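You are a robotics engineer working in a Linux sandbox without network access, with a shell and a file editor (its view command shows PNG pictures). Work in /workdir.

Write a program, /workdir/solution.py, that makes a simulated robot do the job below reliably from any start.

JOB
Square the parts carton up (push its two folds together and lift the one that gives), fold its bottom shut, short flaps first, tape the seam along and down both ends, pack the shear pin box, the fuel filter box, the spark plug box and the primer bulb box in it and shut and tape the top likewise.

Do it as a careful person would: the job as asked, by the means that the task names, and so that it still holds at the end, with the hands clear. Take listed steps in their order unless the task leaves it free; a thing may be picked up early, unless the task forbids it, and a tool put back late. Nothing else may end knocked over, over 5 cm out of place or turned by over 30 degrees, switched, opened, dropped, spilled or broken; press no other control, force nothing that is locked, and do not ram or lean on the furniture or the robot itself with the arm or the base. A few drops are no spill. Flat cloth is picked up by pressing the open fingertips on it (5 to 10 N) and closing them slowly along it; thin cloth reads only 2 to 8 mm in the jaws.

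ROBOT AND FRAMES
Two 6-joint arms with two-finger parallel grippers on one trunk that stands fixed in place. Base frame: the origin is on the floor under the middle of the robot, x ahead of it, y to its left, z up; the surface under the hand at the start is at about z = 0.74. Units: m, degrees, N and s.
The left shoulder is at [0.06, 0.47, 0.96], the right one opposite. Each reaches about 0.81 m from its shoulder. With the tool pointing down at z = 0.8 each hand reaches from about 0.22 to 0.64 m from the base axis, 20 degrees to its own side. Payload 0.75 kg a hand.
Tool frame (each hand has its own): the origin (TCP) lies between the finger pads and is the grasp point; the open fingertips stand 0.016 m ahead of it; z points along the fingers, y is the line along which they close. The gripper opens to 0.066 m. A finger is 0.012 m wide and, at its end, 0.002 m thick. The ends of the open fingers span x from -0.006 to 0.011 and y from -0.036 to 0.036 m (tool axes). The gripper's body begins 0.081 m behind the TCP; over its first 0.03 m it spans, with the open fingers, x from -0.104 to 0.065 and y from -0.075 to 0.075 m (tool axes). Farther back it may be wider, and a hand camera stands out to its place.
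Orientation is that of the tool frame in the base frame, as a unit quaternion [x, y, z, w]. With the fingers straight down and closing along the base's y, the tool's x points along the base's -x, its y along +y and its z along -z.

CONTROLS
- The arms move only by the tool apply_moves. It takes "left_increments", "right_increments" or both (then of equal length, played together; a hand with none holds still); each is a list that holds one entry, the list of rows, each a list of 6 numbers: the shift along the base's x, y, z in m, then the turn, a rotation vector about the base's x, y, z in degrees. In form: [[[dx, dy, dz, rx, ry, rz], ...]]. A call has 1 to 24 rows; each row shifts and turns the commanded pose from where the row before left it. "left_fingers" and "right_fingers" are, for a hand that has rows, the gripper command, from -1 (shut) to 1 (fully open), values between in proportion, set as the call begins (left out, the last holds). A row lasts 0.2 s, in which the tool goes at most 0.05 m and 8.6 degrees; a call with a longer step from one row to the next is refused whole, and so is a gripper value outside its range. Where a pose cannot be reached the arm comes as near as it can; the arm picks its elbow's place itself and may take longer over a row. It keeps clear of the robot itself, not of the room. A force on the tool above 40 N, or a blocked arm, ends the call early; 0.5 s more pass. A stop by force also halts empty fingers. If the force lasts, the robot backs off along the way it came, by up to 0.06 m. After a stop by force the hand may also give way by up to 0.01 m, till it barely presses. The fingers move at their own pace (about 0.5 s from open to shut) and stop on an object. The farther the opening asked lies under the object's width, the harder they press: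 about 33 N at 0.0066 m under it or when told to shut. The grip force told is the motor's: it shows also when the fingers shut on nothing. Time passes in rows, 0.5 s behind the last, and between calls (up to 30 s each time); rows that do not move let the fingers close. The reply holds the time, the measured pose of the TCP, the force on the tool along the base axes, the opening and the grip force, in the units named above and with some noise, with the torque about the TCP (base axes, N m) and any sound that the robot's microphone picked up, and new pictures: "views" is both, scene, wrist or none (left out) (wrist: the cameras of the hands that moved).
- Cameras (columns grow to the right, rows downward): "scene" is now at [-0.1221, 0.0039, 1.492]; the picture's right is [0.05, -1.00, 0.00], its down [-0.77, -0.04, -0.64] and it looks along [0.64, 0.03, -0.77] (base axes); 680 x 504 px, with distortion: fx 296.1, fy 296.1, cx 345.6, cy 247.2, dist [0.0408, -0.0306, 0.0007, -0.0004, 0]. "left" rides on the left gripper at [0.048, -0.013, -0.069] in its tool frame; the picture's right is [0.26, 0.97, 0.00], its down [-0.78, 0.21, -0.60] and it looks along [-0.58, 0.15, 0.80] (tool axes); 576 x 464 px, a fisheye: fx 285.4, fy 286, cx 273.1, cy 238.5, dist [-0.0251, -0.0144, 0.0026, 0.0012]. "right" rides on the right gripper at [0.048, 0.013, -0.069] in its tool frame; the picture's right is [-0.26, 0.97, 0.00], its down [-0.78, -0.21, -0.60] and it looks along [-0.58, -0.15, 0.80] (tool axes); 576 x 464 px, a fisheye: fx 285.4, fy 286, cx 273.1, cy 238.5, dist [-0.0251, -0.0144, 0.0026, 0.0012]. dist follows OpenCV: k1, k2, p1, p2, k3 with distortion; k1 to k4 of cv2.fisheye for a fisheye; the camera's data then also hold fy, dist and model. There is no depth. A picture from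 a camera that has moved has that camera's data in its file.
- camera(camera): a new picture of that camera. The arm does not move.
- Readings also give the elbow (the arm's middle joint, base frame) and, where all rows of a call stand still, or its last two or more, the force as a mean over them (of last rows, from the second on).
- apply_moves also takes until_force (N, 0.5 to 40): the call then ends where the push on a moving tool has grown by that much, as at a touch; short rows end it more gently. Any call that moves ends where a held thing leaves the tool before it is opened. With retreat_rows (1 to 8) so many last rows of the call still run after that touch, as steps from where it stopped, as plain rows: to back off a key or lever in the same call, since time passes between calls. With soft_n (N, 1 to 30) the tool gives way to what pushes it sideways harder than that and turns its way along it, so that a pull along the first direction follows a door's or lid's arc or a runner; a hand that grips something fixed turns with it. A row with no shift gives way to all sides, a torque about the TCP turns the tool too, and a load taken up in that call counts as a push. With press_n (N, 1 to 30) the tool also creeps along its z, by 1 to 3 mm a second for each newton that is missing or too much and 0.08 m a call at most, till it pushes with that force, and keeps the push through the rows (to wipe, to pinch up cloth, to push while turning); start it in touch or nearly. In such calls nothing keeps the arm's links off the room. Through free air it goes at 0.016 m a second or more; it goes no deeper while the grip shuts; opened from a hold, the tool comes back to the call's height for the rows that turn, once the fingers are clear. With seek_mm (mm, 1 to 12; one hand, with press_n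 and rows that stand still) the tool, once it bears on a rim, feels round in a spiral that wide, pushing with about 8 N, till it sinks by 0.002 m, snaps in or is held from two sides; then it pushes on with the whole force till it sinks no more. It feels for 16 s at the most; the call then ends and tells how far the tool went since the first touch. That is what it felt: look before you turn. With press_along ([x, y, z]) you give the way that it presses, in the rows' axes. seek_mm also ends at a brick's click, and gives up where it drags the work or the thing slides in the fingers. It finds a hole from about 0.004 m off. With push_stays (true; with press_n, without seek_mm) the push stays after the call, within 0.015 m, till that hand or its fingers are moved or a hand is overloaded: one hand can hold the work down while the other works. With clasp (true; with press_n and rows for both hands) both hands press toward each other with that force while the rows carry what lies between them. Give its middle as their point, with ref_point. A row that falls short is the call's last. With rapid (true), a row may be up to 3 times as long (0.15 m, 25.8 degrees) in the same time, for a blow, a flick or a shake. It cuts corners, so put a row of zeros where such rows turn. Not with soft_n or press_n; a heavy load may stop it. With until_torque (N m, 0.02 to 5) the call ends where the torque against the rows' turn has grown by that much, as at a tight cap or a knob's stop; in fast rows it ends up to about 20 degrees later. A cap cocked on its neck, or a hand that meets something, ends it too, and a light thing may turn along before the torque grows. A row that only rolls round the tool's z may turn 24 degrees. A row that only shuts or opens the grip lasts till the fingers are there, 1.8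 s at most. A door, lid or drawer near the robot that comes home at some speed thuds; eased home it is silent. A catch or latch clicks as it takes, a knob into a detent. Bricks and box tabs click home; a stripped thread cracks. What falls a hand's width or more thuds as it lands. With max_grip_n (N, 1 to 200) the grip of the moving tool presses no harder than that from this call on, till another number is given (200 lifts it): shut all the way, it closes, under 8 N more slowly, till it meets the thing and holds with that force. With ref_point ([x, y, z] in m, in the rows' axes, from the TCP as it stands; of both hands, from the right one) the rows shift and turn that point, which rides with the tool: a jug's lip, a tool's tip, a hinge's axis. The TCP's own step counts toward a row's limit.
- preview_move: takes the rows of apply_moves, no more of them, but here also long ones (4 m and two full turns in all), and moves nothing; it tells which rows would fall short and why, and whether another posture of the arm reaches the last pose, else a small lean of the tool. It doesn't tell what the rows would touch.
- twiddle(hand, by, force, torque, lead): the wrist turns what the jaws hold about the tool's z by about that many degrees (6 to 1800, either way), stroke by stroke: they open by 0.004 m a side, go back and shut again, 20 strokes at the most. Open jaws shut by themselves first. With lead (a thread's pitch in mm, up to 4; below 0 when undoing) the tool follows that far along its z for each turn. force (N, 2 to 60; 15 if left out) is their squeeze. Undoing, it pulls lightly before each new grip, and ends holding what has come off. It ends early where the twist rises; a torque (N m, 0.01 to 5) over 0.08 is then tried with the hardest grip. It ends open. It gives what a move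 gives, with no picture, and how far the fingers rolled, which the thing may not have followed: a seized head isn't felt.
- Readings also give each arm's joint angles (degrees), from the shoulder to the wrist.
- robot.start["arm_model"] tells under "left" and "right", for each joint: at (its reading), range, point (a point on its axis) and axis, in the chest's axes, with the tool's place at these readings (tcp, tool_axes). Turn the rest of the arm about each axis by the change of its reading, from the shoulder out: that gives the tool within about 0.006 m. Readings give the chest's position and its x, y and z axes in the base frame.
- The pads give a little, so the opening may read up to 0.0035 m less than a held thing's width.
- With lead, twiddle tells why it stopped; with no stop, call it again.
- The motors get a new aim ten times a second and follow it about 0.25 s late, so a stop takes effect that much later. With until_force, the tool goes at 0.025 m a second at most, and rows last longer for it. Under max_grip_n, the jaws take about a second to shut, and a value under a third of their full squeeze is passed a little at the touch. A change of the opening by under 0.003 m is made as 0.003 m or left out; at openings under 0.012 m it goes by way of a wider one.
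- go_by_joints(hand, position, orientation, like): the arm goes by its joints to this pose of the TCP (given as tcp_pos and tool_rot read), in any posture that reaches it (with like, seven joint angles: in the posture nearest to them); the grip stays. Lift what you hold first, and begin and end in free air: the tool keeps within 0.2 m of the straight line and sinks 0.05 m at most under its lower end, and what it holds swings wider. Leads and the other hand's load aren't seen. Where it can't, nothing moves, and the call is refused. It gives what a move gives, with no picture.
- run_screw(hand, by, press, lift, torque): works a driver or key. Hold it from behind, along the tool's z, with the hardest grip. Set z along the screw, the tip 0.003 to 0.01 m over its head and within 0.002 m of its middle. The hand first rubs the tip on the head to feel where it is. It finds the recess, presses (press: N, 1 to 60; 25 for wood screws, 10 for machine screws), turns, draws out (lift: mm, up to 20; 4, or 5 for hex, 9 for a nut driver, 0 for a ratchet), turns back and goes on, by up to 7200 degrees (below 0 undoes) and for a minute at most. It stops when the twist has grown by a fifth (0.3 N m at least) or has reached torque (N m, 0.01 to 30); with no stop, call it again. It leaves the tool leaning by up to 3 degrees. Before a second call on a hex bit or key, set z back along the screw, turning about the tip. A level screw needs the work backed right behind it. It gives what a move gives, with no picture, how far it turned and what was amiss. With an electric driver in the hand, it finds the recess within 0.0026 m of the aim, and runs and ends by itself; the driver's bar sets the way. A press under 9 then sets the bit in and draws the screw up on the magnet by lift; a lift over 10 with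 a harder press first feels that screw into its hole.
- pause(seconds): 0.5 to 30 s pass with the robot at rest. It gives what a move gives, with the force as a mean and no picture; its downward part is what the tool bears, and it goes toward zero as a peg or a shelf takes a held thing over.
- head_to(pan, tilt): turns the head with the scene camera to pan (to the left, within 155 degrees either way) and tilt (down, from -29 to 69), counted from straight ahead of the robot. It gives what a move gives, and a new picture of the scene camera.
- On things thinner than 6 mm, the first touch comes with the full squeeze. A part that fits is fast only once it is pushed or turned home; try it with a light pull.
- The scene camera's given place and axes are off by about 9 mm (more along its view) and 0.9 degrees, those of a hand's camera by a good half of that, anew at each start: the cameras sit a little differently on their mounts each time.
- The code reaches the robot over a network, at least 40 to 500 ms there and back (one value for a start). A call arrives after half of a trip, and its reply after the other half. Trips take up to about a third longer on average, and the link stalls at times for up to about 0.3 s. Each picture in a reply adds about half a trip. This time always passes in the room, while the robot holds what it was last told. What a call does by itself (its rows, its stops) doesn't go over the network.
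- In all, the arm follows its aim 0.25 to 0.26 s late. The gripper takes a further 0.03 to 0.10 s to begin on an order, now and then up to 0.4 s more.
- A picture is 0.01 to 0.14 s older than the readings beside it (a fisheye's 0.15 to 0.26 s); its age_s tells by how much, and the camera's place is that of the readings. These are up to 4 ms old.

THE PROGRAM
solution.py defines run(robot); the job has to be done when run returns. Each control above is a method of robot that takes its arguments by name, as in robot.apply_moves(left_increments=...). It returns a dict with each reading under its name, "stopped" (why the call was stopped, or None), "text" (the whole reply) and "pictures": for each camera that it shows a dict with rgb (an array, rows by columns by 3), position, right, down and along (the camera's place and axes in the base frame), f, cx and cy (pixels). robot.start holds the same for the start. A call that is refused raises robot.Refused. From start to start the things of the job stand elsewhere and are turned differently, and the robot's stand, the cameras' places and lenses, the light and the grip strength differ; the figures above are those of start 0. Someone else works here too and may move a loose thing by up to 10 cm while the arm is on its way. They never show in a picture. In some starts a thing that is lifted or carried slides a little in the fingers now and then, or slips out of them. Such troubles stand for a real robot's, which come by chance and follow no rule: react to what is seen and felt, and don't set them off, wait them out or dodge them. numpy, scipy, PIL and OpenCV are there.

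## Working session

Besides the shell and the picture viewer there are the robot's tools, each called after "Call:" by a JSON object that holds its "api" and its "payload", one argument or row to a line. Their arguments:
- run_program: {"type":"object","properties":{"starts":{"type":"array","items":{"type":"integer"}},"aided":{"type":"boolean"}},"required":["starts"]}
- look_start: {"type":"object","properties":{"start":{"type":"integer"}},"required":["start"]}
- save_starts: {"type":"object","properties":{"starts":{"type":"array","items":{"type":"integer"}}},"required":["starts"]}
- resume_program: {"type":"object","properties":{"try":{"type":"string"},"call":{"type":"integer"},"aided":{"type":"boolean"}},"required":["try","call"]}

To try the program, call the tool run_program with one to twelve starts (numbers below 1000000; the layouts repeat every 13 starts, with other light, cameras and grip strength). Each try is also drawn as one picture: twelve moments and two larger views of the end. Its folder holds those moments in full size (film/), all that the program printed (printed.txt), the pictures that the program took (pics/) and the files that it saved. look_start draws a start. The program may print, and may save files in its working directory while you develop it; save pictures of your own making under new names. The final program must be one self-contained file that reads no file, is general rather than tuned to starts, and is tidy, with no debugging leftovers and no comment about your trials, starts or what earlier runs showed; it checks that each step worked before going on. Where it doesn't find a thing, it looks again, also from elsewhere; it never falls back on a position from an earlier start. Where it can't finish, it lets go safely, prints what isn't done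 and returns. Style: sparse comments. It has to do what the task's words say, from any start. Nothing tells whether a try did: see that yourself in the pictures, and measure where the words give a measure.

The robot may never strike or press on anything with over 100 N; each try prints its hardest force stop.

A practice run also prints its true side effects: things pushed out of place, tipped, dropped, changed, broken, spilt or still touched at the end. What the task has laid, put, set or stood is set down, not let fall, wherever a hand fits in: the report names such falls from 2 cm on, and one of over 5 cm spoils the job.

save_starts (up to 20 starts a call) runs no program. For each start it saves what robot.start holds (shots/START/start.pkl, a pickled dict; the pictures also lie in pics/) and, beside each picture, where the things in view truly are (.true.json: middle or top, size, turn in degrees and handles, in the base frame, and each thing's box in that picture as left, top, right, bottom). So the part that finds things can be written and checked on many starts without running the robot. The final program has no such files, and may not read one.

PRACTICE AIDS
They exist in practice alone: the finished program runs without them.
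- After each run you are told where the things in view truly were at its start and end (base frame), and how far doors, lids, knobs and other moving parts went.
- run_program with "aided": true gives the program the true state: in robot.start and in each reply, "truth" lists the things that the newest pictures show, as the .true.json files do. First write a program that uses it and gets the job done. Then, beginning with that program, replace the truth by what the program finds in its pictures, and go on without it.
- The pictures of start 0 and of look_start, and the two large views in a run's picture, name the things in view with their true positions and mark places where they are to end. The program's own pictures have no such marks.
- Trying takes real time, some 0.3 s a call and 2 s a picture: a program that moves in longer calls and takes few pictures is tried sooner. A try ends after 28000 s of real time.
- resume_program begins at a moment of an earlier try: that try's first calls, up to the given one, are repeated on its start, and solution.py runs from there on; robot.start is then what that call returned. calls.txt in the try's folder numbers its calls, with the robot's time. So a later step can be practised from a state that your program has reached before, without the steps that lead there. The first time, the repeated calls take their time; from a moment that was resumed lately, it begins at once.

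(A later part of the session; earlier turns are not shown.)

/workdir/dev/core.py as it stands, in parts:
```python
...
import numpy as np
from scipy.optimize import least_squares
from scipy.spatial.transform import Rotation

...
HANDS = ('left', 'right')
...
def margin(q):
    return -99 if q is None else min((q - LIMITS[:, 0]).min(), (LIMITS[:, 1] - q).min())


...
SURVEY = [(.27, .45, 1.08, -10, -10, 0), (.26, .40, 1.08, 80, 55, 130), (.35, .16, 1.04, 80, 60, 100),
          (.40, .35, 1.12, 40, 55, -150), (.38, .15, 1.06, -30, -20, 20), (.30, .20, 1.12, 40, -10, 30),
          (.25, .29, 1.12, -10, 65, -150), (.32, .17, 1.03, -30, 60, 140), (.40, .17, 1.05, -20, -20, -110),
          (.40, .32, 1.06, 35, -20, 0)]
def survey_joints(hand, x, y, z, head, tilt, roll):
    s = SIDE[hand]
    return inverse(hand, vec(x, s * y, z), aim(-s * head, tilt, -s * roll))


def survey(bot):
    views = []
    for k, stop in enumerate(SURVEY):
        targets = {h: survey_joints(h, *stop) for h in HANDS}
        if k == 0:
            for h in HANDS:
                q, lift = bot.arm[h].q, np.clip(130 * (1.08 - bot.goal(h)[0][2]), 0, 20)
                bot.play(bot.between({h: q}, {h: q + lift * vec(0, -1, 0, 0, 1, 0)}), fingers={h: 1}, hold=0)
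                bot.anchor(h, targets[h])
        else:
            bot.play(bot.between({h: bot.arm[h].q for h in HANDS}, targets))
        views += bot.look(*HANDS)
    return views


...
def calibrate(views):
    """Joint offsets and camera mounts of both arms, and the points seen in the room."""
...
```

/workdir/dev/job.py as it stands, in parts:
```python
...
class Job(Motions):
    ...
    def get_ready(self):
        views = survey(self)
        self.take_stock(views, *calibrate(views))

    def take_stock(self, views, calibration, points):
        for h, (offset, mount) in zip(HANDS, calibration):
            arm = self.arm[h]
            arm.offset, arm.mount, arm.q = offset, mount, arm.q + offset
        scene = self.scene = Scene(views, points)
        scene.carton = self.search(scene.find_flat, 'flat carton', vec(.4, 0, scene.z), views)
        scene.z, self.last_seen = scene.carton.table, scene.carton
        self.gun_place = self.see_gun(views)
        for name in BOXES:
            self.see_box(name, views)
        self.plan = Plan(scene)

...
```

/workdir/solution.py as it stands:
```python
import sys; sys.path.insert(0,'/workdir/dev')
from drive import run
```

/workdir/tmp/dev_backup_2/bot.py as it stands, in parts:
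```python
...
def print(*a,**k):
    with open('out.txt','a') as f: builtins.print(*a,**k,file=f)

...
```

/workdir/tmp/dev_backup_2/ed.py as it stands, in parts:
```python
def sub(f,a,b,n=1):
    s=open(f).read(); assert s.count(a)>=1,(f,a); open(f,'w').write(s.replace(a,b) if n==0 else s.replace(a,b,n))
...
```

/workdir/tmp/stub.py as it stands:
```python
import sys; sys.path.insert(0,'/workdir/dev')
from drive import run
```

```bash
cd /workdir; awk -F'[][]' '$2>=305 && $2<=345' runs/097_start17/trace.txt | grep -v "settle\|grip_gun" | sed 's/<shut_and_tape:[0-9]*//' | cut -c1-130; echo; awk -F'[][]' '$2>=408 && $2<=436' runs/097_start17/trace.txt | grep -v "settle\|grip_gun" | sed 's/<shut_and_tape:[0-9]*//' | cut -c1-130
```

```text
[305] take_gun:480<take_gun:251 |r q-21,-4,112,55,63,-111 e-2,-2,-2 F2,0,-4 w21.7 
[306] tape:540 |l q54,21,106,89,18,-103 e-4,1,0 F-2,2,17 w65.9 
[307] tape:541 |r q33,17,67,28,51,-50 e-2,-2,3 F-11,-8,-10 w21.7 137,0,23/136,0,20 
[308] tape:542 |r q34,17,80,34,40,-58 e0,0,3 F6,3,-2 w21.7 132,3,-43/131,0,-46 
[312] meet_wall:526<tape:545 |r q35,16,82,32,39,-56 e1,0,-3 F8,4,-2 w21.7 117,0,-49/116,0,-46 
[313] meet_wall:526<tape:545 |r q36,16,83,33,38,-57 e2,0,-3 F7,3,-4 w21.8 116,1,-49/112,0,-46 
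[314] meet_wall:526<tape:545 |r q36,16,83,32,38,-56 e3,-1,-3 F10,4,-2 w21.8 113,0,-49/109,0,-46 
[315] meet_wall:526<tape:545 |r q36,15,84,32,37,-56 e3,-2,-3 F7,2,-5 w21.8 111,-1,-49/105,0,-46 
[316] meet_wall:526<tape:545 |r q37,15,85,31,37,-56 e4,-2,-5 F3,-2,-7 w22.1 107,-1,-51/101,0,-46 
[317] meet_wall:526<tape:545 |r q37,14,85,31,37,-55 e4,-2,-4 F3,0,-6 w22.2 104,-1,-50/96,0,-46 
[318] meet_wall:526<tape:545 |r q38,14,86,31,36,-55 e5,-3,-4 F8,2,-5 w22.3 103,-1,-50/92,0,-46 
[319] meet_wall:526<tape:545 |r q38,13,86,30,36,-55 e7,-5,-4 F10,2,-3 w22.6 100,-3,-51/88,0,-46 
[320] tape:546 |r q38,13,84,28,38,-52 e4,-2,-2 F7,1,-4 w22.9 97,-1,-32/88,0,-30 
[321] tape:548 |r q38,12,79,25,43,-48 e3,-2,-2 F4,0,-3 w23.0 96,-1,-2/88,0,0 
[322] tape:550 |r q38,13,76,27,45,-47 e-4,2,6 F2,0,-2 w22.3 95,4,10/100,0,4 
[323] tape:553 |r q39,12,75,24,47,-44 e1,0,-1 F2,3,-3 w21.8 87,2,21/86,0,22 
[324] along_lid:517<tape:555 |r q39,11,77,25,45,-45 e-3,-1,4 F5,4,10 w21.8 85,1,17/86,0,12 
[325] along_lid:517<tape:555 |r q39,11,77,24,46,-45 e-5,-2,0 F-1,-2,2 w21.8 81,-3,16/86,0,17 
[326] tape:557 |r q41,10,79,22,45,-42 e-4,0,0 F3,1,6 w21.8 63,0,17/68,0,16 
[327] along_lid:517<tape:562 |r q38,12,75,31,51,-41 e-3,0,0 F-3,-3,0 w21.8 29,-1,17/35,0,16 
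[328] along_lid:517<tape:562 |r q38,12,75,31,51,-41 e-1,-1,-1 F2,2,5 w21.8 31,-1,16/35,0,17 
[330] withdraw:66<persist:37 |l q54,21,106,88,19,-102 e-4,-2,1 F-1,0,4 w65.9 |r q38,12,75,31,51,-40 e1,0,1 F5,4,-1 w21.8 
[331] rise:55<lay_down:244 |r q38,12,72,29,54,-38 e0,-2,0 F-1,-1,-7 w21.8 
[332] anchor:268<rise:58 |r q38,12,71,29,54,-38 e0,-2,1 F-7,-5,-11 w21.8 
[333] lay_gun:485<lay_down:245 |r q-20,-4,111,55,62,-109 e-1,0,-1 F0,2,-2 w21.8 
[334] lay_gun:486<lay_down:245 |r q-20,3,120,64,54,-125 e-1,-1,1 F1,-1,-3 w21.8 
[335] lay_gun:488<lay_down:245 |r q5,12,126,-33,18,-95 e0,0,72 F2,0,3 w21.8 
[336] lay_gun:488<lay_down:245 |r q13,27,129,-105,28,-36 e-1,-2,1 F3,-1,1 w21.8 
[337] lay_gun:490<lay_down:245 |r q13,27,130,-105,28,-36 e-2,-2,1 F1,-1,2 w21.8 
[338] let_go:191<release_gun:460 |r q13,27,130,-104,28,-37 e-3,-1,-1 F-1,1,0 w66.0 
[339] release_gun:462<lay_gun:491 |r q13,15,130,-79,27,-65 e-3,0,-2 F-2,-1,-5 w66.0 
[340] let_go:191<withdraw:77 |l q54,21,105,89,19,-102 e-2,-3,8 F1,-2,5 w66.0 
[341] rise:55<withdraw:78 |l q54,11,96,43,27,-53 e-2,0,-5 F-2,1,-2 w65.9 
[342] anchor:268<rise:58 |l q54,11,96,43,27,-53 e-1,0,-5 F-2,2,-4 w65.9 
[343] watch:145<look_at:99 |l q51,7,79,5,80,-19 e-1,1,-1 F0,-1,0 w65.9 |r q45,-7,95,5,78,-20 e-2,-2,-2 F-2,-3,-5 w66.0 

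[408] tape:542 |r q35,17,80,31,39,-54 e2,2,3 F1,2,-4 w21.7 131,5,-43/130,0,-46 
[411] meet_wall:526<tape:545 |r q36,16,82,30,38,-53 e0,1,-1 F11,6,-2 w21.8 117,0,-47/117,0,-46 
[412] meet_wall:526<tape:545 |r q36,15,83,29,37,-51 e2,-1,-2 F3,-1,-7 w21.8 115,-2,-48/112,0,-46 
[413] meet_wall:526<tape:545 |r q37,15,83,28,37,-51 e3,-2,-2 F4,-1,-6 w21.8 113,-2,-48/108,0,-46 
[414] meet_wall:526<tape:545 |r q37,15,84,28,36,-52 e3,-1,-3 F13,4,-1 w21.9 111,0,-49/105,0,-46 
[415] meet_wall:526<tape:545 |r q38,14,85,28,36,-51 e3,-3,-2 F7,3,-5 w22.0 109,-3,-48/101,0,-46 rip
[416] meet_wall:526<tape:545 |r q38,14,85,27,35,-50 e4,-2,-3 F9,3,-3 w22.3 105,-2,-49/96,0,-46 
[417] meet_wall:526<tape:545 |r q39,14,86,27,35,-50 e4,-3,-2 F6,0,-4 w22.6 102,-2,-48/92,0,-46 
[418] meet_wall:526<tape:545 |r q39,13,86,26,34,-49 e6,-4,-2 F9,1,-4 w22.7 101,-3,-48/88,0,-47 
[419] tape:546 |r q39,13,84,24,37,-47 e2,-2,-2 F2,-3,-9 w23.1 97,-3,-32/88,0,-31 rip
[420] tape:548 |r q40,12,79,23,42,-43 e-3,2,5 F1,-2,-4 w23.1 86,3,5/88,0,-1 rip
[421] tape:550 |r q39,13,76,24,45,-42 e-8,5,5 F-4,-3,-7 w21.7 86,4,9/100,0,4 
[422] tape:553 |r q40,12,74,20,46,-40 e1,1,-1 F2,2,-4 w21.7 88,1,21/88,0,22 
[423] along_lid:517<tape:555 |r q40,12,76,22,45,-41 e-4,1,-4 F3,4,2 w21.8 82,-2,9/88,0,12 rip
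[424] along_lid:517<tape:555 |r q40,12,77,22,44,-41 e-5,0,0 F-2,-2,2 w21.7 82,-2,9/88,0,9 
[425] tape:557 |r q42,10,79,20,43,-39 e-4,0,0 F2,0,5 w21.8 64,-2,9/70,0,9 rip
[426] along_lid:517<tape:562 |r q39,12,77,29,49,-39 e-6,1,-1 F-1,0,0 w21.7 27,-3,9/35,0,9 rip
[427] along_lid:517<tape:562 |r q39,12,77,29,49,-39 e-5,0,-1 F-5,-2,-2 w21.8 28,-3,8/35,0,9 
[428] tape:564 |l q37,32,87,63,63,-108 e0,0,1 F4,-3,18 w65.9 
[429] along_lid:517<tape:567 |r q46,8,83,24,44,-31 e-4,0,0 F1,1,4 w21.8 -27,-3,9/-20,0,8 rip, rip
[430] along_lid:517<tape:567 |r q54,4,87,16,41,-21 e-5,-1,0 F2,3,4 w21.8 -82,-4,9/-75,0,9 rip, rip
[431] tape:568 |r q85,7,95,-60,45,30 e58,-26,46 F0,2,10 w22.0 -68,0,5/-78,0,6 rip, rip
[432] tape:568 |r q97,19,95,-80,61,40 e0,-4,-5 F0,-1,0 w22.4 -77,-6,0/-78,0,6 rip
[433] tape:570 |r q102,24,89,-79,66,42 e-1,-2,4 F0,0,-4 w21.8 -121,-2,-9/-122,0,-14 rip
[434] meet_wall:526<tape:574 |r q101,24,90,-80,65,42 e2,-2,1 F-3,5,-3 w21.8 -112,-3,-13/-115,0,-15 
[435] meet_wall:526<tape:574 |r q101,24,91,-80,65,43 e0,-2,1 F-3,4,-4 w21.9 -110,-4,-13/-111,0,-15 
[436] meet_wall:526<tape:574 |r q100,23,91,-80,65,43 e-1,-2,1 F-6,9,-3 w22.0 -108,-3,-13/-108,0,-15 
```

```bash
cd /workdir; cat dev/build.py; python3 dev/build.py; wc tmp/final.py; head -30 tmp/final.py; python3 -m pyflakes tmp/final.py 2>&1 | head; grep -n "#" tmp/final.py | cut -c1-190; awk 'length>130' tmp/final.py | wc -l
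```

```text
"""concatenate the modules into one file"""
import re,sys
HEAD='''"""Squares a flat carton, tapes its bottom, packs four boxes in it, and shuts and tapes its top."""
from contextlib import suppress
from copy import copy
from dataclasses import dataclass, replace
from itertools import product

import cv2
import numpy as np
from scipy.optimize import minimize
from scipy.spatial.transform import Rotation
'''
parts=[HEAD.rstrip()]
for m in ('core','see','work','plan','job'):
    s=open(f'/workdir/dev/{m}.py').read(); parts.append(s[s.index('# ------'):].strip())
open(sys.argv[1] if len(sys.argv)>1 else '/workdir/tmp/final.py','w').write(parts[0]+'\n\n'+'\n\n\n'.join(parts[1:])+'\n')
  2194  12641 100707 tmp/final.py
"""Squares a flat carton, tapes its bottom, packs four boxes in it, and shuts and tapes its top."""
from contextlib import suppress
from copy import copy
from dataclasses import dataclass, replace
from itertools import product

import cv2
import numpy as np
from scipy.optimize import minimize
from scipy.spatial.transform import Rotation

# ---------------------------------------------------------------- geometry

X, Y, Z = np.eye(3)
HANDS = ('left', 'right')
SIDE = {'left': 1, 'right': -1}


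class Failed(Exception):
    pass


class Stopped(Failed):
    pass


def vec(*v):
    return np.array(v, float)


python3.13: No module named pyflakes
12:# ---------------------------------------------------------------- geometry
86:# ---------------------------------------------------------------- arm model
287:            if h not in hands:  # a stop takes the push off the other hand too, till that moves again
371:# ---------------------------------------------------------------- calibration
508:# ---------------------------------------------------------------- shapes
621:# ---------------------------------------------------------------- vision
623:# direction in the plane of log(red / green) and log(green / blue), its spread, and the least saturation
941:# ---------------------------------------------------------------- room for the arms
1055:        if len(straight):  # only a move by joints takes a wrist through its straight position
1098:# ---------------------------------------------------------------- motions
1105:# slanting along the handle, the pads hold the gun against twisting
1213:        if level['right'] < level['left'] - .0075:  # beyond the table's edge
1305:        with suppress(Stopped):  # a nip that barely touches counts as a lost hold
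1307:        self.play({h: [self.arm[h].q] for h in HANDS}, hold=22)  # the crease takes its set slowly
1495:            if self.width(h) < shut + .0005:  # else the roller has slid back over the edge
1579:# ---------------------------------------------------------------- planning
1747:# where each box is let go, clear of the short flaps' sweep: along the seam, across it, and the height of its bottom
1880:# ---------------------------------------------------------------- the job
1996:        x, _, z = inhand.R.T * (1, 0, 1)  # the jaws set the box square
2103:        heights = iter((.003, .0045, .0015, .0035, .002))  # the fold gives only if it is pushed at its crease
4
```

```bash
cd /workdir; cat dev/see.py
```

```text
from dataclasses import dataclass, replace
from itertools import product
from scipy.optimize import minimize
from core import *

# ---------------------------------------------------------------- shapes

BOXES = {'shear pin box': ('green', (.066, .044, .024)), 'fuel filter box': ('yellow', (.075, .040, .036)),
         'spark plug box': ('blue', (.090, .026, .026)), 'primer bulb box': ('red', (.052, .036, .032))}
LONG, WIDE, HIGH, FLAP = .104, .074, .048, .07
TABLE_HALF = vec(.38, .69, .3)
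RANGES = {'alpha': (0, 135), 'short': (-20, 100), 'left': (-100, 92), 'right': (-100, 92)}
CORNERS = np.array(list(product((-1, 1), repeat=3)), float)


@dataclass
class Block:
    c: np.ndarray
    R: np.ndarray
    half: np.ndarray

    @property
    def yaw(self):
        return heading(self.R[:, 0])

    @property
    def upright(self):
        return self.half[2] > self.half[:2].min() + .005

    def corners(self):
        return self.c + CORNERS * self.half @ self.R.T

    def turned(self, angle):
        return replace(self, R=rot(Z, angle) @ self.R)

    def tipped(self, angle):
        """Rolled about its first axis, and still on the level that it stood on."""
        R = self.R @ rot(X, angle)
        return Block(self.c + (np.abs(R[2]) @ self.half - self.half[2]) * Z, R, self.half)

    def quarters(self):
        """The same block, with its first axis pointing to each of its four sides."""
        return [Block(self.c, rot(Z, 90 * k) @ self.R, self.half[[k % 2, 1 - k % 2, 2]]) for k in range(4)]

    def near(self, other, within, angle):
        return norm(self.c - other.c) < within and abs(wrap(self.yaw - other.yaw)) < angle

    def distance(self, points):
        d = np.abs((points - self.c) @ self.R) - self.half
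        return norm(np.maximum(d, 0)) + np.minimum(d.max(-1), 0)


@dataclass
class Carton:
    """The tube of four walls: lying on a long wall, standing on its flaps, or sitting on its shut bottom."""
    stance: str
    table: float
    x: float
    y: float
    yaw: float
    alpha: float = 90
    short: float = 0
    left: float = 0
    right: float = 0

    @property
    def c(self):
        rise = {'lying': .004 + .07 * sind(self.alpha), 'standing': .119, 'sitting': .05}[self.stance]
        return vec(self.x, self.y, self.table + rise)

    @property
    def R(self):
        """Along the long walls, across them, and along the tube toward the end that is worked on."""
        return rot(Z, self.yaw) @ rot(X, 90 * (self.stance == 'lying'))

    @property
    def top(self):
        return self.c + HIGH * Z

    def near(self, place, within=.015, angle=6):
        return norm(self.c[:2] - place[:2]) < within and abs(wrap(self.yaw - place[2])) < angle

    def panels(self):
        b = vec(cosd(self.alpha), sind(self.alpha), 0)
        across, below = vec(b[1], -b[0], 0), 90 * (self.stance == 'sitting')
        out = []
        for mid, half, inward, hinge, angle in ((LONG * X, WIDE * b, -across, HIGH - .004, self.short),
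                                                (-LONG * X, WIDE * b, across, HIGH - .004, self.short),
                                                (WIDE * b, LONG * X, -Y, HIGH, self.left),
                                                (-WIDE * b, LONG * X, Y, HIGH, self.right)):
            ends = np.array([half, -half])
            out.append(mid + np.r_[ends + hinge * Z, ends[::-1] - hinge * Z])
            for s, bend in ((1, angle), (-1, below)):
                root = mid + .95 * ends + s * hinge * Z
                out.append(np.r_[root, root[::-1] + FLAP * (s * cosd(bend) * Z + sind(bend) * inward)])
        return self.c + np.array(out) @ self.R.T

    def bounds(self):
        local = self.panels().reshape(-1, 3) @ self.R
        return Block(self.R @ (local.max(0) + local.min(0)) / 2, self.R, np.ptp(local, axis=0) / 2)


def flat_carton(x, y, yaw, z):
    return [Block(vec(x, y, z + .004), rot(Z, yaw), vec(.171, .117, .004)).corners()]


def lying_gun(x, y, yaw, z):
    return [vec(x, y, z + .029) + part @ rot(Z, yaw).T for part in GUN_PARTS]


def ring(r, n=14):
    return r * np.array([[cosd(a), sind(a), 0] for a in np.arange(n) * 360 / n])


ROLL, ROLLER, HANDLE = vec(.037, .0105, 0), vec(.141, -.05, 0), vec(-.0936, -.018, 0)
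GUN_PARTS = [ROLL + np.r_[ring(.052) - .024 * Z, ring(.052) + .024 * Z], HANDLE + CORNERS * (.06, .0115, .013)]


# ---------------------------------------------------------------- vision

# direction in the plane of log(red / green) and log(green / blue), its spread, and the least saturation
HUES = {'card': (57, 15, .18), 'tape': (59, 12, .68), 'green': (143, 25, .3), 'yellow': (79, 11, .65),
        'blue': (228, 28, .22), 'red': (16, 21, .5), 'gun': (34, 38, .5)}


def colours(rgb, table):
    """Hue, saturation and brightness, measured against the table's colour."""
    level = np.log((rgb.astype(np.float32) + 8) / (np.float32(table) + 8))
    u, v = level[..., 0] - level[..., 1], level[..., 1] - level[..., 2]
    return np.degrees(np.arctan2(v, u)), np.hypot(u, v), np.exp(level.max(-1))


def evidence(rgb, table, kind):
    """From -1 to 1: whether each pixel has this kind of colour. Dark and glaring pixels tell nothing."""
    hue, strength, light = colours(rgb, table)
    if kind == 'table':
        return np.clip(np.minimum((.1 - strength) / .03, (.2 - np.abs(np.log(light))) / .05), -1, 1)
    centre, spread, least = HUES[kind]
    w = np.clip(np.minimum((spread - np.abs(wrap(hue - centre))) / 4, (strength / least - 1) / .3), -1, 1)
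    telling = strength < 1.5 * least if kind == 'card' else (light < 1.4) | (strength > least)
    return w * np.where(w > 0, light > .42, (light > .62) & telling)


class Sight:
    """A picture straightened around a point, with each pixel's evidence for one kind of colour."""
    SIZE = 280

    def __init__(self, view, centre, radius, kind, scene):
        self.p, self.R = view.p, frame(centre - view.p, view.R[:, 0])
        self.k = self.SIZE / 2 / min(radius / norm(centre - view.p), 1.3)
        g = (np.arange(self.SIZE) - self.SIZE / 2) / self.k
        rays = np.dstack([*np.meshgrid(g, g), np.ones((self.SIZE,) * 2)]) @ self.R.T
        rgb, clear = scene.sample(view, self.p + rays)
        self.w = (evidence(rgb, scene.colour[view.hand], kind) * clear).astype(np.float32)
        if kind in ('card', 'gun'):
            self.w *= scene.backs(self.p, rays, kind) | (self.w < 0)

    def mask(self, solids):
        mask = np.zeros(self.w.shape, np.uint8)
        for corners in solids:
            c = (corners - self.p) @ self.R
            u = (c[:, :2] / np.maximum(c[:, 2:], .02) * self.k + self.SIZE / 2) * 16
            cv2.fillConvexPoly(mask, cv2.convexHull(u.astype(np.int32)), 1, cv2.LINE_8, 4)
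        return mask

    def score(self, solids):
        mask = self.mask(solids)
        return cv2.mean(self.w, mask)[0] * cv2.countNonZero(mask)


def fit(sights, shape, guesses, scale, start=None):
    """Parameters for which the outlines of shape(*parameters) best cover the evidence."""
    def cost(t):
        solids = shape(*t * scale)
        return -sum(s.score(solids) for s in sights)

    def descend(t, size, rounds):
        simplex = t + size * np.r_[np.zeros((1, len(t))), np.eye(len(t))]
        return minimize(cost, t, method='Nelder-Mead',
                        options=dict(initial_simplex=simplex, xatol=.02, fatol=2, maxfev=rounds * len(t))).x

    scale = np.array(scale, float)
    best = min((descend(np.array(g) / scale, 1, 25) for g in guesses), key=cost)
    for size in (-1, .4, -.2):
        best = descend(best, size, 50)
    return best * scale


def agreement(sights, solids):
    """Share of the evidence in and just round the outlines that they explain, and how much of them is seen."""
    hit = miss = seen = area = 0
    for s in sights:
        mask = s.mask(solids) > 0
        rim = (cv2.dilate(mask.astype(np.uint8), np.ones((25, 25))) > 0) & ~mask
        hit += np.maximum(s.w[mask], 0).sum()
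        miss += np.maximum(-s.w[mask], 0).sum() + np.maximum(s.w[rim], 0).sum()
        seen = max(seen, np.abs(s.w[mask]).sum() / (mask.sum() + 1))
    return hit / (hit + miss + 1), seen


class Scene:
    """What the hand cameras have found on the table."""
    carton = gun = handled = None
    CELL = .004
    GRID = np.dstack([*np.meshgrid(np.arange(.1, 1.2, CELL), np.arange(-1, 1, CELL), indexing='ij')])

    def __init__(self, views, points):
        self.z, self.boxes = .745, {}
        self.clear = {h: cv2.erode(clear_pixels([v for v in views if v.hand == h]).astype(np.uint8), np.ones((7, 7)))
                      for h in HANDS}
        self.find_leaflet(points)
        self.find_table(views)

    def solids(self):
        return [self.table, self.leaflet, self.carton.bounds(), *self.loose()]

    def loose(self, but=None):
        """The gun and the boxes, without the one that is being handled."""
        things = [(name, box) for name, box in self.boxes.items()]
        if self.gun:
            things += [('tape gun', Block(self.gun.c + self.gun.R @ c, self.gun.R, half))
                       for c, half in ((HANDLE, vec(.062, .013, .016)), (.07 * X, vec(.085, .063, .029)))]
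        return [block for name, block in things if name not in (self.handled, but)]

    def sample(self, view, points):
        u = view.project(points).astype(np.float32)
        return cv2.remap(view.rgb, u, None, cv2.INTER_LINEAR), cv2.remap(self.clear[view.hand], u, None, cv2.INTER_NEAREST)

    def evidence(self, view, points, kind):
        rgb, clear = self.sample(view, points)
        return evidence(rgb, self.colour[view.hand], kind) * clear

    def level(self, height):
        return np.dstack([self.GRID, np.full(self.GRID.shape[:2], self.z + height)])

    def plan(self, views, kind, height):
        """Mean evidence for a colour on a level over the table, as a map."""
        w = np.array([self.evidence(v, self.level(height), kind) for v in views])
        return w.sum(0) / (np.abs(w).sum(0) + .3)

    def blobs(self, mask, width):
        """Centre, size and heading of the patches that are this wide, largest first."""
        n = int(width / self.CELL) | 1
        mask = cv2.morphologyEx(mask.astype(np.uint8), cv2.MORPH_OPEN, cv2.getStructuringElement(cv2.MORPH_ELLIPSE, (n, n)))
        found = []
        for outline in sorted(cv2.findContours(mask, cv2.RETR_EXTERNAL, cv2.CHAIN_APPROX_SIMPLE)[0],
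                              key=cv2.contourArea, reverse=True):
            c, size, angle = cv2.minAreaRect(self.GRID[outline[:, 0, 1], outline[:, 0, 0]].astype(np.float32))
            found.append((vec(*c), vec(max(size), min(size)), angle + 90 * (size[0] < size[1])))
        return found

    def inland(self, points):
        """How far inside the table's edge."""
        return (self.table.half - np.abs((points - self.table.c) @ self.table.R))[..., :2].min(-1)

    def off_flat(self, points):
        """How far beside the carton; under zero is on it while it lies flat."""
        if self.carton.alpha:
            return np.maximum(self.carton.bounds().distance(points), 0)
        return Block(self.carton.c, rot(Z, self.carton.yaw), vec(.171, .117, 1)).distance(points)

    def resting(self, x, y, yaw, half):
        return Block(vec(x, y, self.z + half[2] + .008 * (self.off_flat(vec(x, y, self.z)) < 0)), rot(Z, yaw), half)

    def behind_leaflet(self, eye, rays):
        sheet = self.leaflet
        far = (sheet.c - eye) @ sheet.R[:, 0] / (rays @ sheet.R[:, 0] + 1e-12)
        return (far > 0) & (sheet.distance(eye + rays * far[..., None]) < .012)

    def backs(self, eye, rays, kind):
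        """Which rays have the bare table behind them, not something of a like colour."""
        def on_level(height):
            return eye + rays * ((self.z + height - eye[2]) / np.minimum(rays[..., 2:], -1e-3))

        plain = (self.inland(on_level(0)) > .008) & ~self.behind_leaflet(eye, rays)
        if self.gun and kind != 'gun':
            plain &= norm(on_level(.025) - self.gun.c - self.gun.R @ vec(.06, 0, 0)) > .105
        return plain

    def sights(self, views, centre, radius, kind, most=6):
        sights = [Sight(v, centre, radius, kind, self) for v in views
                  if unit(centre - v.p) @ v.R[:, 2] > .45]
        return sorted(sights, key=lambda s: -np.abs(s.w[70:210, 70:210]).mean() * s.R[2, 2] ** 2 / (.2 + norm(centre - s.p)))[:most]

    def find_table(self, views):
        points, sheet = self.level(0)[::3, ::3], self.leaflet
        near = (sheet.distance(points) < .25) & ((points - sheet.c) @ sheet.R[:, 0] < 0)
        self.colour = {}
        for h in HANDS:
            seen = [self.sample(v, points) for v in views if v.hand == h]
            rgb = np.concatenate([rgb[(clear > 0) & near] for rgb, clear in seen])
            rgb = rgb[rgb.max(1) < 1.4 * rgb.min(1)]
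            colour = max(rgb[::len(rgb) // 60], key=lambda c: evidence(rgb[::4], c, 'table').sum())
            for _ in range(3):
                colour = np.median(rgb[evidence(rgb, colour, 'table') > 0], 0)
            self.colour[h] = colour
        cells, w = self.GRID[::2, ::2].reshape(-1, 2), self.plan(views, 'table', 0)[::2, ::2].ravel() + .2

        def cost(t):
            inside = TABLE_HALF[:2] - np.abs((cells - t[:2]) @ rot(Z, t[2] * 100)[:2, :2])
            return -w @ np.clip(inside.min(1) / .016 + .5, 0, 1)

        t = min((minimize(cost, np.r_[sheet.c[:2], (sheet.yaw + k) / 100], method='Powell',
                          options=dict(xtol=1e-3, direc=.03 * np.eye(3))) for k in (-15, 15)), key=lambda r: r.fun).x
        self.table = Block(vec(*t[:2], self.z - TABLE_HALF[2]), rot(Z, t[2] * 100), TABLE_HALF)

    def find_leaflet(self, points):
        """The printed sheet that leans back by 30 degrees behind the work."""
        p = points[(norm(points[:, :2]) < 1.2) & (np.abs(points[:, 2] - self.z - .14) < .12)]

        def on_sheet(yaw):
            R = rot(Z, yaw) @ rot(Y, 30)
            local = (p - self.z * Z) @ R
            for axis, width in ((0, .012), (1, .42)):
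                within = np.abs(local[:, axis] - local[:, axis, None] - width / 2) <= width / 2
                local = local[within[within.sum(1).argmax()]]
            return local, R

        local, R = max(map(on_sheet, range(-120, 120)), key=lambda found: len(found[0]))
        if len(local) < 30:
            raise Failed('the leaflet is not found')
        depth = np.median(local[:, 0])
        centre = vec(depth, (local[:, 1].min() + local[:, 1].max()) / 2, .153 + depth * np.tan(np.radians(30)))
        self.leaflet = Block(self.z * Z + R @ centre, R, vec(.003, .213, .153))

    def open_table(self):
        points = self.level(0)
        local = (points - self.leaflet.c) @ self.leaflet.R
        return (self.inland(points) > -.02) & ((local[..., 0] < -.005) | (np.abs(local[..., 1]) > .23))

    def find_flat(self, views):
        """The flat carton, its yaw pointing to the fold that lifts, and the table's height under it."""
        for c, size, yaw in self.blobs((self.plan(views, 'card', .01) > 0) & self.open_table(), .08):
            sights = self.sights(views, vec(*c, self.z), .28, 'card', 8)
            x, y, yaw, z = fit(sights, flat_carton, [(*c, yaw, self.z)], (.01, .01, 3, .005))
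            share, seen = agreement(sights, flat_carton(x, y, yaw, z))
            if share < .85 or seen < .4:
                continue
            e, n, _ = rot(Z, yaw).T
            across = np.r_[-.11:-.055:.004, .055:.11:.004]
            points = vec(x, y, z + .008) + np.r_[-.06:.0601:.001][:, None, None] * e + across[:, None] * n
            shades = [rgb.mean((1, 2)) for rgb, clear in (self.sample(v, points) for v in views) if clear.all()]
            shade = sum(s / np.median(s) for s in shades)
            slot_ahead = shade[80:100].min() < shade[20:40].min()
            return Carton('lying', z, x, y, wrap(yaw + 180 * slot_ahead), alpha=0)

    def fit_carton(self, views, guess, *free):
        """The carton near a guess, with some angles left free, and how well it explains the pictures."""
        names = ('x', 'y', 'yaw', *dict.fromkeys(free))

        def carton(*values):
            return replace(guess, **{k: np.clip(v, *RANGES.get(k, (-999, 999))) for k, v in zip(names, values)})

        def shape(*values):
            if guess.alpha == 0 and not free:
                return flat_carton(*values, self.z)
            return carton(*values).panels()

        sights = self.sights(views, guess.c, .3, 'card')
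        values = fit(sights, shape, [[getattr(guess, k) for k in names]], (.012, .012, 6, 12, 12, 12, 12)[:len(names)])
        share, seen = agreement(sights, shape(*values))
        return carton(*values), share * (seen > .3)

    def fit_gun(self, views, guess):
        """The gun near a guess, if the outline fits and the handle is red."""
        sights = self.sights(views, vec(*guess[:2], self.z + .03), .24, 'gun')
        x, y, yaw = fit(sights, lambda *t: lying_gun(*t, self.z), [guess], (.01, .01, 4))
        share, seen = agreement(sights, lying_gun(x, y, yaw, self.z))
        gun = Block(vec(x, y, self.z + .029), rot(Z, yaw), vec(.154, .063, .029))
        handle = gun.c + (HANDLE + np.arange(-.05, .05, .004)[None, :, None] * X) @ gun.R.T
        red = max(self.evidence(v, handle, 'red').mean() for v in views)
        return gun if share > .7 and seen > .3 and red > .2 else None

    def find_gun(self, views):
        def about_roll(x, y, yaw):
            return (*(vec(x, y, 0) - rot(Z, yaw) @ ROLL)[:2], yaw)

        spots = [c for c, _, _ in self.blobs((self.plan(views, 'gun', .04) > 0) & self.open_table(), .06)]
        for c in sorted(spots, key=lambda c: norm(c - self.gun.c[:2]) if self.gun else 0):
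            sights = self.sights(views, vec(*c, self.z + .03), .24, 'gun')
            c = fit(sights, lambda x, y: lying_gun(*about_roll(x, y, 0), self.z)[:1], [c], (.02, .02))
            gun = self.fit_gun(views, max((about_roll(*c, yaw) for yaw in range(-180, 180, 5)),
                                          key=lambda g: sum(s.score(lying_gun(*g, self.z)) for s in sights)))
            if gun:
                return gun

    def find_box(self, name, views):
        kind, size = BOXES[name]
        mask = cv2.morphologyEx((self.plan(views, kind, .022) > 0).astype(np.uint8), cv2.MORPH_CLOSE, np.ones((3, 3))) & self.open_table()
        if self.gun:
            mask &= np.minimum(norm(self.level(.029) - self.gun.c - self.gun.R @ ROLL) - .055,
                               Block(self.gun.c + self.gun.R @ HANDLE, self.gun.R, vec(.07, .022, 1)).distance(self.level(0))) > 0
        found = []
        for c, extent, yaw in self.blobs(mask, .012)[:3]:
            sights = self.sights(views, vec(*c, self.z + .015), .085, kind, 4)
            for order, doubt in (((0, 1, 2), 0), ((0, 2, 1), .08), ((1, 2, 0), .12)):
                half = np.array(size)[list(order)] / 2
                box = self.resting(*fit(sights, lambda *t: [self.resting(*t, half).corners()],
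                                        [(*c, yaw + k) for k in (0, 60, 120)], (.006, .006, 15)), half)
                share, seen = agreement(sights, [box.corners()])
                strayed = name in self.boxes and norm(box.c - self.boxes[name].c) > .15
                found.append((share * (seen > .3) - doubt - .15 * strayed, box))
        share, box = max(found, key=lambda f: f[0], default=(0, None))
        return box if share > .6 else None

    def tape_on(self, views, start, along, normal, length):
        """For every 2 mm of a line on the carton, whether it is redder than the card to its sides."""
        across = np.array([-.047, 0, .047])[:, None] + np.r_[-.008:.009:.002]
        points = start + np.arange(0, length, .002)[:, None, None] * along + across.reshape(-1, 1) * np.cross(along, normal)
        found = np.zeros(len(points), bool)
        for view in views:
            if unit(view.p - points.mean((0, 1))) @ normal > .3:
                rgb, clear = self.sample(view, points)
                red = np.where(clear, np.log(cv2.blur(rgb, (1, 3)) + 8.) @ (1, -1, 0), np.nan)
                left, middle, right = red.reshape(-1, *across.shape).mean(2).T
                found |= middle - np.fmax(left, right) > .04
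        return found

    def is_packed(self, name, views, box):
        """Whether a good part of a box's top shows within the carton's walls; yellow may be burnt out to white."""
        kind, points = BOXES[name][0], self.level(box.c[2] + box.half[2] - self.z)
        points = points[Block(self.carton.c, self.carton.R, vec(LONG - .01, WIDE - .006, 1)).distance(points) < 0][None]
        shown = np.zeros(points.shape[:2], bool)
        for view in views:
            shown |= self.evidence(view, points, kind) > 0
            shown |= (kind == 'yellow') & (self.sample(view, points)[0][..., :2].min(-1) > 225)
        return shown.sum() * self.CELL ** 2 > box.half[0] * box.half[1]

    def find_held(self, name, view, box):
        """A box between the fingers, which may have slid along them."""
        def block(x, z):
            return replace(box, c=box.c + view.tool[1] @ vec(x, 0, z))

        sights = [Sight(view, box.c, .075, BOXES[name][0], self)]
        x, z = fit(sights, lambda *t: [block(*t).corners()], [(0, 0)], (.005, .004))
        return block(x, z) if abs(z) < .016 and agreement(sights, [block(x, z).corners()])[0] > .6 else None
```

```bash
cd /workdir/dev; PYTHONPATH=.:$PYTHONPATH python3 - <<'E'
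from ed import *
sub('core.py','''def survey(bot):
    views = []
    for k, stop in enumerate(SURVEY):
        targets = {h: survey_joints(h, *stop) for h in HANDS}
''','''def survey(bot, aside):
    views = []
    for k, (x, y, *rest) in enumerate(SURVEY):
        targets = {h: survey_joints(h, x, y + aside, *rest) for h in HANDS}
''')
sub('job.py','''        views = survey(self)
        self.take_stock(views, *calibrate(views))
''','''        try:
            self.take_stock(survey(self, 0))
        except Failed as failure:
            print('not yet:', failure)
            self.take_stock(survey(self, .03))
''')
sub('job.py','''    def take_stock(self, views, calibration, points):
''','''    def take_stock(self, views):
        calibration, points = calibrate(views)
''')
sub('job.py','offset, mount, arm.q + offset\n','offset, mount, arm.q + offset - arm.offset\n')
sub('core.py','from scipy.optimize import least_squares\n','')
from core import *
for a in (0,.03): print([round(margin(survey_joints('left',x,y+a,*r))) for x,y,*r in SURVEY])
E
cd ..; python3 dev/build.py; python3 - <<'E'
import ast,re
src=open('/workdir/tmp/final.py').read(); t=ast.parse(src)
names=set()
for n in ast.walk(t):
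    if isinstance(n,(ast.FunctionDef,ast.ClassDef)): names.add(n.name)
for n in t.body:
    if isinstance(n,ast.Assign):
        for x in ast.walk(n.targets[0]):
            if isinstance(x,ast.Name): names.add(x.id)
    if isinstance(n,(ast.Import,ast.ImportFrom)): names|={a.asname or a.name for a in n.names}
print('unused',[k for k in names if len(re.findall(r'\b'+k+r'\b',src))<2])
top=[n.name for n in t.body if isinstance(n,(ast.FunctionDef,ast.ClassDef))]; print('dups',[k for k in top if top.count(k)>1])
import symtable,builtins
g={}; exec(compile(src,'f','exec'),g)
def walk(s):
    for y in s.get_symbols():
        if y.is_global() and y.is_referenced() and y.get_name() not in g and not hasattr(builtins,y.get_name()): print('undefined',y.get_name(),s.get_name())
    for c in s.get_children(): walk(c)
walk(symtable.symtable(src,'f','exec'))
E
cat dev/plan.py
```

```text
[23, 28, 56, 20, 21, 13, 34, 35, 17, 13]
[23, 23, 54, 28, 23, 14, 33, 37, 19, 15]
unused []
dups []
undefined h top
undefined s top
undefined y top
undefined z top
undefined r top
undefined x top
undefined p top
undefined w top
undefined u top
undefined self top
from copy import copy
from work import *

# ---------------------------------------------------------------- planning


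class Rehearsal(Motions):
    """Goes through motions without the robot, noting where they pass and how they strain the arms."""

    def __init__(self, scene):
        self.scene, self.arm, self.held = copy(scene), {h: Arm(h) for h in HANDS}, {h: GUN[:0] for h in HANDS}
        self.scene.boxes = dict(scene.boxes)
        self.passed, self.heard, self.strain, self.put_back = [], [], {}, {}
        for h in HANDS:
            self.arm[h].q = HOME

    def note(self, what, strain):
        self.strain[what] = max(self.strain.get(what, 0), strain)

    def cost(self):
        return sum(s * s for s in self.strain.values())

    def low(self, height):
        balls = np.concatenate(self.passed)
        return balls[balls[:, 2] - balls[:, 3] < self.scene.z + height]

    def passes(self, balls):
        self.passed.append(balls)
        self.note('leaflet', short_of(.025, gaps(self.scene.leaflet, balls).min()))
        for block in self.scene.loose():
            self.note('things', short_of(.006, gaps(block, balls).min()) / 2)
        self.note('platform', short_of(.02, gaps(PLATFORM, balls).min()))

    def carton_is(self, **changes):
        super().carton_is(**changes)
        carton = self.scene.carton
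        panels = carton.panels()
        points = np.concatenate([panels, (panels + np.roll(panels, 1, 1)) / 2]).reshape(-1, 3)
        self.passes(np.c_[points, np.zeros(len(points))])
        self.note('edge', short_of(.03, self.scene.inland(carton.c) - .055))

    def play(self, tracks, *_, **__):
        for h, track in tracks.items():
            arm, q = self.arm[h], np.array(track)[:, :6]
            bodies = np.array([self.body(h, stop) for stop in q])
            self.passes(bodies.reshape(-1, 4))
            self.note('table', short_of(.006, gaps(self.scene.table, bodies[:, -len(GRIPPER) - 4:]).min()))
            self.note('limits', short_of(8, min(map(margin, q))) + 3 * short_of(3, min(map(margin, q))))
            self.note('stretch', short_of(24, q[:, 2].min() - BEND))
            self.note('wrist', max(np.abs(np.diff(q[:, 3], prepend=arm.q[3])).max() - 40, 0) / 20)
            if arm.load[0]:
                torque = max(weight_torques(h, s)[1] + arm.load[0] * norm((forward(h, s)[0] - shoulder(h))[:2]) for s in q)
                self.note('load', max(torque - 10.3, 0))
                self.note('wrist', 2 * short_of(18, np.abs(q[:, 4]).min()))
            arm.q = q[-1]

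    def travel(self, poses, **_):
        for h, to in poses.items():
            self.arm[h].q = self.angles(h, to)
        self.play({h: [self.arm[h].q] for h in poses})

    def anchor(self, hand, q):
        self.arm[hand].q = q

    def trace(self, paths, *_):
        return super().trace(paths, .05, 15)

    def pose(self, hand):
        return self.goal(hand)

    def width(self, hand):
        return 0

    def expect(self, *_):
        pass

    def settle(self, *_, **__):
        pass


def rehearse(scene, act, *args):
    trial = Rehearsal(scene)
    try:
        act(trial, *args)
    except Failed:
        trial.note('reach', 30)
    return trial


def best(scene, act, options, least=100):
    """Of (price, arguments) the arguments that are cheapest, counting the strain of acting on them."""
    chosen = None
    for price, args in sorted(options, key=lambda option: option[0]):
        if price >= least:
            break
        cost = price + rehearse(scene, act, *args).cost()
        if cost < least:
            least, chosen = cost, args
    return chosen


def places(x, y, yaw, *spans, price=0, more=()):
    """Places round a preferred one, priced by their distance from it."""
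    shifts = np.array(list(product(*(range(-n, n + 1) for n in spans))))
    return [(price + .012 * k @ k, (*vec(x, y, yaw) + k * (.015, .02, 8), *more)) for k in shifts]


def apart(points, most=8):
    """The first few of some points that lie apart from each other."""
    for _ in range(most):
        if len(points):
            yield points[0]
            points = points[norm(points - points[0]) > .04]


def setting_up(trial, x, y, yaw, upright):
    trial.carton_is(stance='lying', alpha=0, x=x, y=y, yaw=yaw)
    fingertips = vec(x, y, 0) + np.array(list(product((-.195, .195), (-.036, .036), [0]))) @ rot(Z, yaw).T
    trial.note('overhang', min(short_of(.012, trial.scene.inland(fingertips).min()), 1.2))
    trial.square()
    trial.stand(*upright[:2])


def folding(trial, x, y, yaw, seal):
    trial.carton_is(stance='standing', alpha=38, x=x, y=y, yaw=yaw)
    trial.shear(x, y, yaw)
    trial.fold_short()
    trial.turn_by_flap(*seal)


def sealing(trial, x, y, yaw):
    for stance in ('sitting', 'standing'):
        trial.carton_is(stance=stance, alpha=90, x=x, y=y, yaw=yaw)
        if stance == 'sitting':
            trial.clasp(x, y, yaw)
            trial.fold_short()
        trial.fold_long()
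        trial.holds_gun()
        trial.tape()
        trial.holds_nothing('right')


def lifting(trial, gun):
    trial.scene.gun = gun
    trial.take_gun()
    trial.lay_gun(gun)


def next_drag(scene, to):
    """The longest stroke that drags the gun toward a place."""
    gun = scene.gun
    ways = [(2 * (1 - t) + tilt / 200 + abs(skew) / 20,
             (replace(gun.turned(t * wrap(to.yaw - gun.yaw)), c=gun.c + t * (to.c - gun.c)), aim(skew, tilt)))
            for t in (1, .75, .5, .25) for tilt in range(0, 61, 10) for skew in (0, -8, 8)]
    chosen = best(scene, Motions.drag_gun, ways, 5)
    if not chosen:
        raise Failed('the tape gun is out of reach')
    return chosen


def taking(trial, *grip):
    inhand = trial.take_box(*grip)
    if trial.scene.carton.alpha:
        trial.note('carton', short_of(.03, gaps(trial.scene.carton.bounds(), np.concatenate(trial.passed)).min() + .02))
    return inhand


def shifting(trial, hand, name, box, R, to):
    trial.put_box(hand, name, taking(trial, hand, name, box, R), to, .05)


# where each box is let go, clear of the short flaps' sweep: along the seam, across it, and the height of its bottom
SLOTS = {'shear pin box': (-.033, .029, .008), 'fuel filter box': (.024, .024, .008),
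         'spark plug box': (.014, .019, .044), 'primer bulb box': (-.03, -.037, .014)}


def slot(carton, packer, name, half):
    """The box as it lies in the carton, and the tool's orientation for setting it there."""
    along, across, bottom = SLOTS[name]
    a, m, _ = carton.R.T
    aside, away = -SIDE[packer['primer bulb box']] * across * m, -SIDE[packer[name]] * m
    box = Block(vec(carton.x, carton.y, carton.table + bottom + half[2]) + along * a + aside, rot(Z, heading(away)), half)
    lean = -np.sign(along) * np.clip((abs(along) - .016) / .0014, 0, 9)
    return box, rot(m, lean) @ aim(heading(away), 10 * (aside @ away > 0 and bottom < .02))


def headroom(carton, box):
    return carton.top[2] + .014 - box.c[2] + box.half[2]


def over_slot(carton, box, p, R):
    """From the pose that sets a box in the carton, the pose clear of the flaps where the hand waits."""
    return p + (headroom(carton, box) + .07) * Z, rot(R[:, 1], -20) @ R


def packing(trial, x, y, yaw, packer):
    trial.carton_is(stance='sitting', alpha=90, x=x, y=y, yaw=yaw)
    trial.splay()
    for name, hand in packer.items():
        box, R = slot(trial.scene.carton, packer, name, vec(*BOXES[name][1]) / 2)
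        p = trial.grasp(box, R)[0]
        trial.travel({hand: over_slot(trial.scene.carton, box, p, R)})
        trial.follow({hand: [(p + headroom(trial.scene.carton, box) * Z, R), (p, R)]})


class Plan:
    """Where on the table each part of the job is done, and where the gun and the boxes wait meanwhile."""

    def __init__(self, scene):
        self.bare = copy(scene)
        self.bare.boxes, self.bare.gun = {}, None
        self.seal = self.choose(sealing, places(.41, -.09, -14, 3, 6, 3))
        self.fold = self.choose(folding, places(.39, 0, -90, 3, 6, 2, more=[self.seal]))[:3]
        self.flat = self.choose(setting_up, places(.435, -.03, -90, 4, 6, 4, more=[self.fold]))[:3]
        rows = ('shear pin box', 'primer bulb box'), ('fuel filter box', 'spark plug box')
        nearer = [HANDS[int(sum(scene.boxes[name].c[1] for name in row) < 0)] for row in rows]
        for hands in (nearer, ['left'] * 2, ['right'] * 2):
            self.packer = {name: hand for row, hand in zip(rows, hands) for name in row}
            self.pack = self.choose(packing, places(.385, 0, 0, 3, 6, 3, more=[self.packer]))[:3]
            self.sweep(scene)
            trial = copy(scene)
            trial.boxes = {}
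            for name in BOXES:
                spots = self.spots(trial, name, scene.boxes[name].c)
                if len(spots):
                    trial.boxes[name] = Block(spots[0], np.eye(3), scene.boxes[name].half)
            if len(trial.boxes) == len(BOXES):
                return
        raise Failed('there is no room to lay the boxes aside')

    def choose(self, act, options):
        chosen = best(self.bare, act, options)
        if not chosen:
            raise Failed(f'no place on the table does for the {act.__name__}')
        return chosen

    def sweep(self, scene):
        flat, gun, trial = scene.carton, scene.gun, Rehearsal(self.bare)
        for t in np.linspace(0, 1, 13):
            trial.carton_is(x=flat.x + t * (self.flat[0] - flat.x), y=flat.y + t * (self.flat[1] - flat.y),
                            yaw=flat.yaw + t * wrap(self.flat[2] - flat.yaw))
        setting_up(trial, *self.flat, self.fold)
        folding(trial, *self.fold, self.seal)
        trial.clasp(*self.pack, flip=True)
        trial.splay()
        trial.clasp(*self.seal)
        sealing(trial, *self.seal)
        low, options = trial.low(.08), []
        for dx, dy, aside in product(np.arange(-.3, .1, .02), np.arange(-.2, .11, .02), (30, 40, 55)):
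            c = gun.c + vec(dx, dy, 0)
            self.bare.gun = rest = Block(c, rot(Z, heading(c - shoulder('right')) - aside), gun.half)
            if scene.inland(c + np.array([ROLL, GRIP + .04 * X]) @ rest.R.T).min() > .025:
                crowded = short_of(.015, min(gaps(part, low).min() for part in self.bare.loose()))
                options.append((3 * np.hypot(dx, dy) + aside / 200 + 2 * crowded ** 2, (rest,)))
        self.bare.gun = None
        self.rest, = self.choose(lifting, options)
        trial.scene.gun = gun
        for to in (self.rest, gun):
            while not trial.scene.gun.near(to, .01, 5):
                trial.drag_gun(*next_drag(trial.scene, to))
        lifting(trial, self.rest)
        self.swept, self.strain = trial.low(.046), trial.strain
        self.open_carton = Carton('sitting', scene.z, *self.pack, left=-50, right=-50)

    def spots(self, scene, name, near):
        """Where a box may wait, the near and roomy places first."""
        points = scene.level(.015)[::4, ::4].reshape(-1, 3)
        points = points[norm(points - shoulder(self.packer[name])) < .65]
        room = self.parking(scene, name, points)
        return points[room > 0][np.argsort((norm(points - near) - 10 * np.minimum(room, .025))[room > 0])]

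    def parking(self, scene, name, points):
        """How much room a box has at each point, to wait there till it is packed; under zero is too little."""
        away = norm((points - shoulder(self.packer[name]))[:, :2])
        room = [(norm(points[:, None, :2] - self.swept[:, :2]) - self.swept[:, 3]).min(1) - .055,
                scene.inland(points) - .04, PLATFORM.distance(points) - .085, .575 - away, away - .23, .74 - np.abs(points[:, 1]),
                self.open_carton.bounds().distance(points) - .11, scene.leaflet.distance(points) - .085,
                (scene.leaflet.c - points) @ scene.leaflet.R[:, 0] + .08]
        room += [2 * (block.distance(points) - .065) for block in scene.loose(name)]
        return np.min(room, 0)

    def shift(self, scene, name):
        """How to move a box to a place to wait, or with the other hand to where its packer reaches it; it ends lying flat."""
        box, packer = scene.boxes[name], self.packer[name]
        grips = [(tilt / 200 + abs(lean) / 25 + (.5 + 9 * box.upright) * (b.half[1] > b.half[0]), b,
                  rot(b.R[:, 0], lean) @ aim(b.yaw, tilt))
                 for b in box.quarters() if b.half[1] < .028 for tilt in range(0, 61, 15) for lean in (0, -15, 15, -25, 25)]
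        points = scene.level(.015)[::6, ::6].reshape(-1, 3)
        room = [block.distance(points) for block in (scene.leaflet, *scene.loose())] + [np.abs(scene.off_flat(points))]
        points = points[(np.min(room, 0) > .05) & (scene.inland(points) > .04) & (points[:, 0] > .3)]
        between = points[np.argsort(np.max([norm(points - shoulder(h)) for h in HANDS], 0))]
        moves = (packer, self.spots(scene, name, box.c)), (HANDS[packer == 'left'], between), (packer, between)
        for least, (hand, spots) in product((3, 12), moves):
            costs = [price + rehearse(scene, taking, hand, name, b, R).cost() for price, b, R in grips]
            ways = [(costs[i] + .05 * k + abs(twist) / 100, (hand, name, *grips[i][1:], to.tipped(tip)))
                    for i in np.argsort(costs)[:5] for k, p in enumerate(apart(spots)) for twist in (0, -40, 40)
                    for to in [scene.resting(*p[:2], heading(p - shoulder(hand)) + twist, grips[i][1].half)]
                    for tip in ((-50, 50) if box.upright else (0,))]
            chosen = best(scene, shifting, ways, least)
            if chosen:
                return chosen
        raise Failed(f'the {name} is out of reach')
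```

```bash
cd /workdir; python3 dev/build.py /workdir/solution.py; cp solution.py tmp/v1.py; wc -l solution.py
```

```text
2198 solution.py
```

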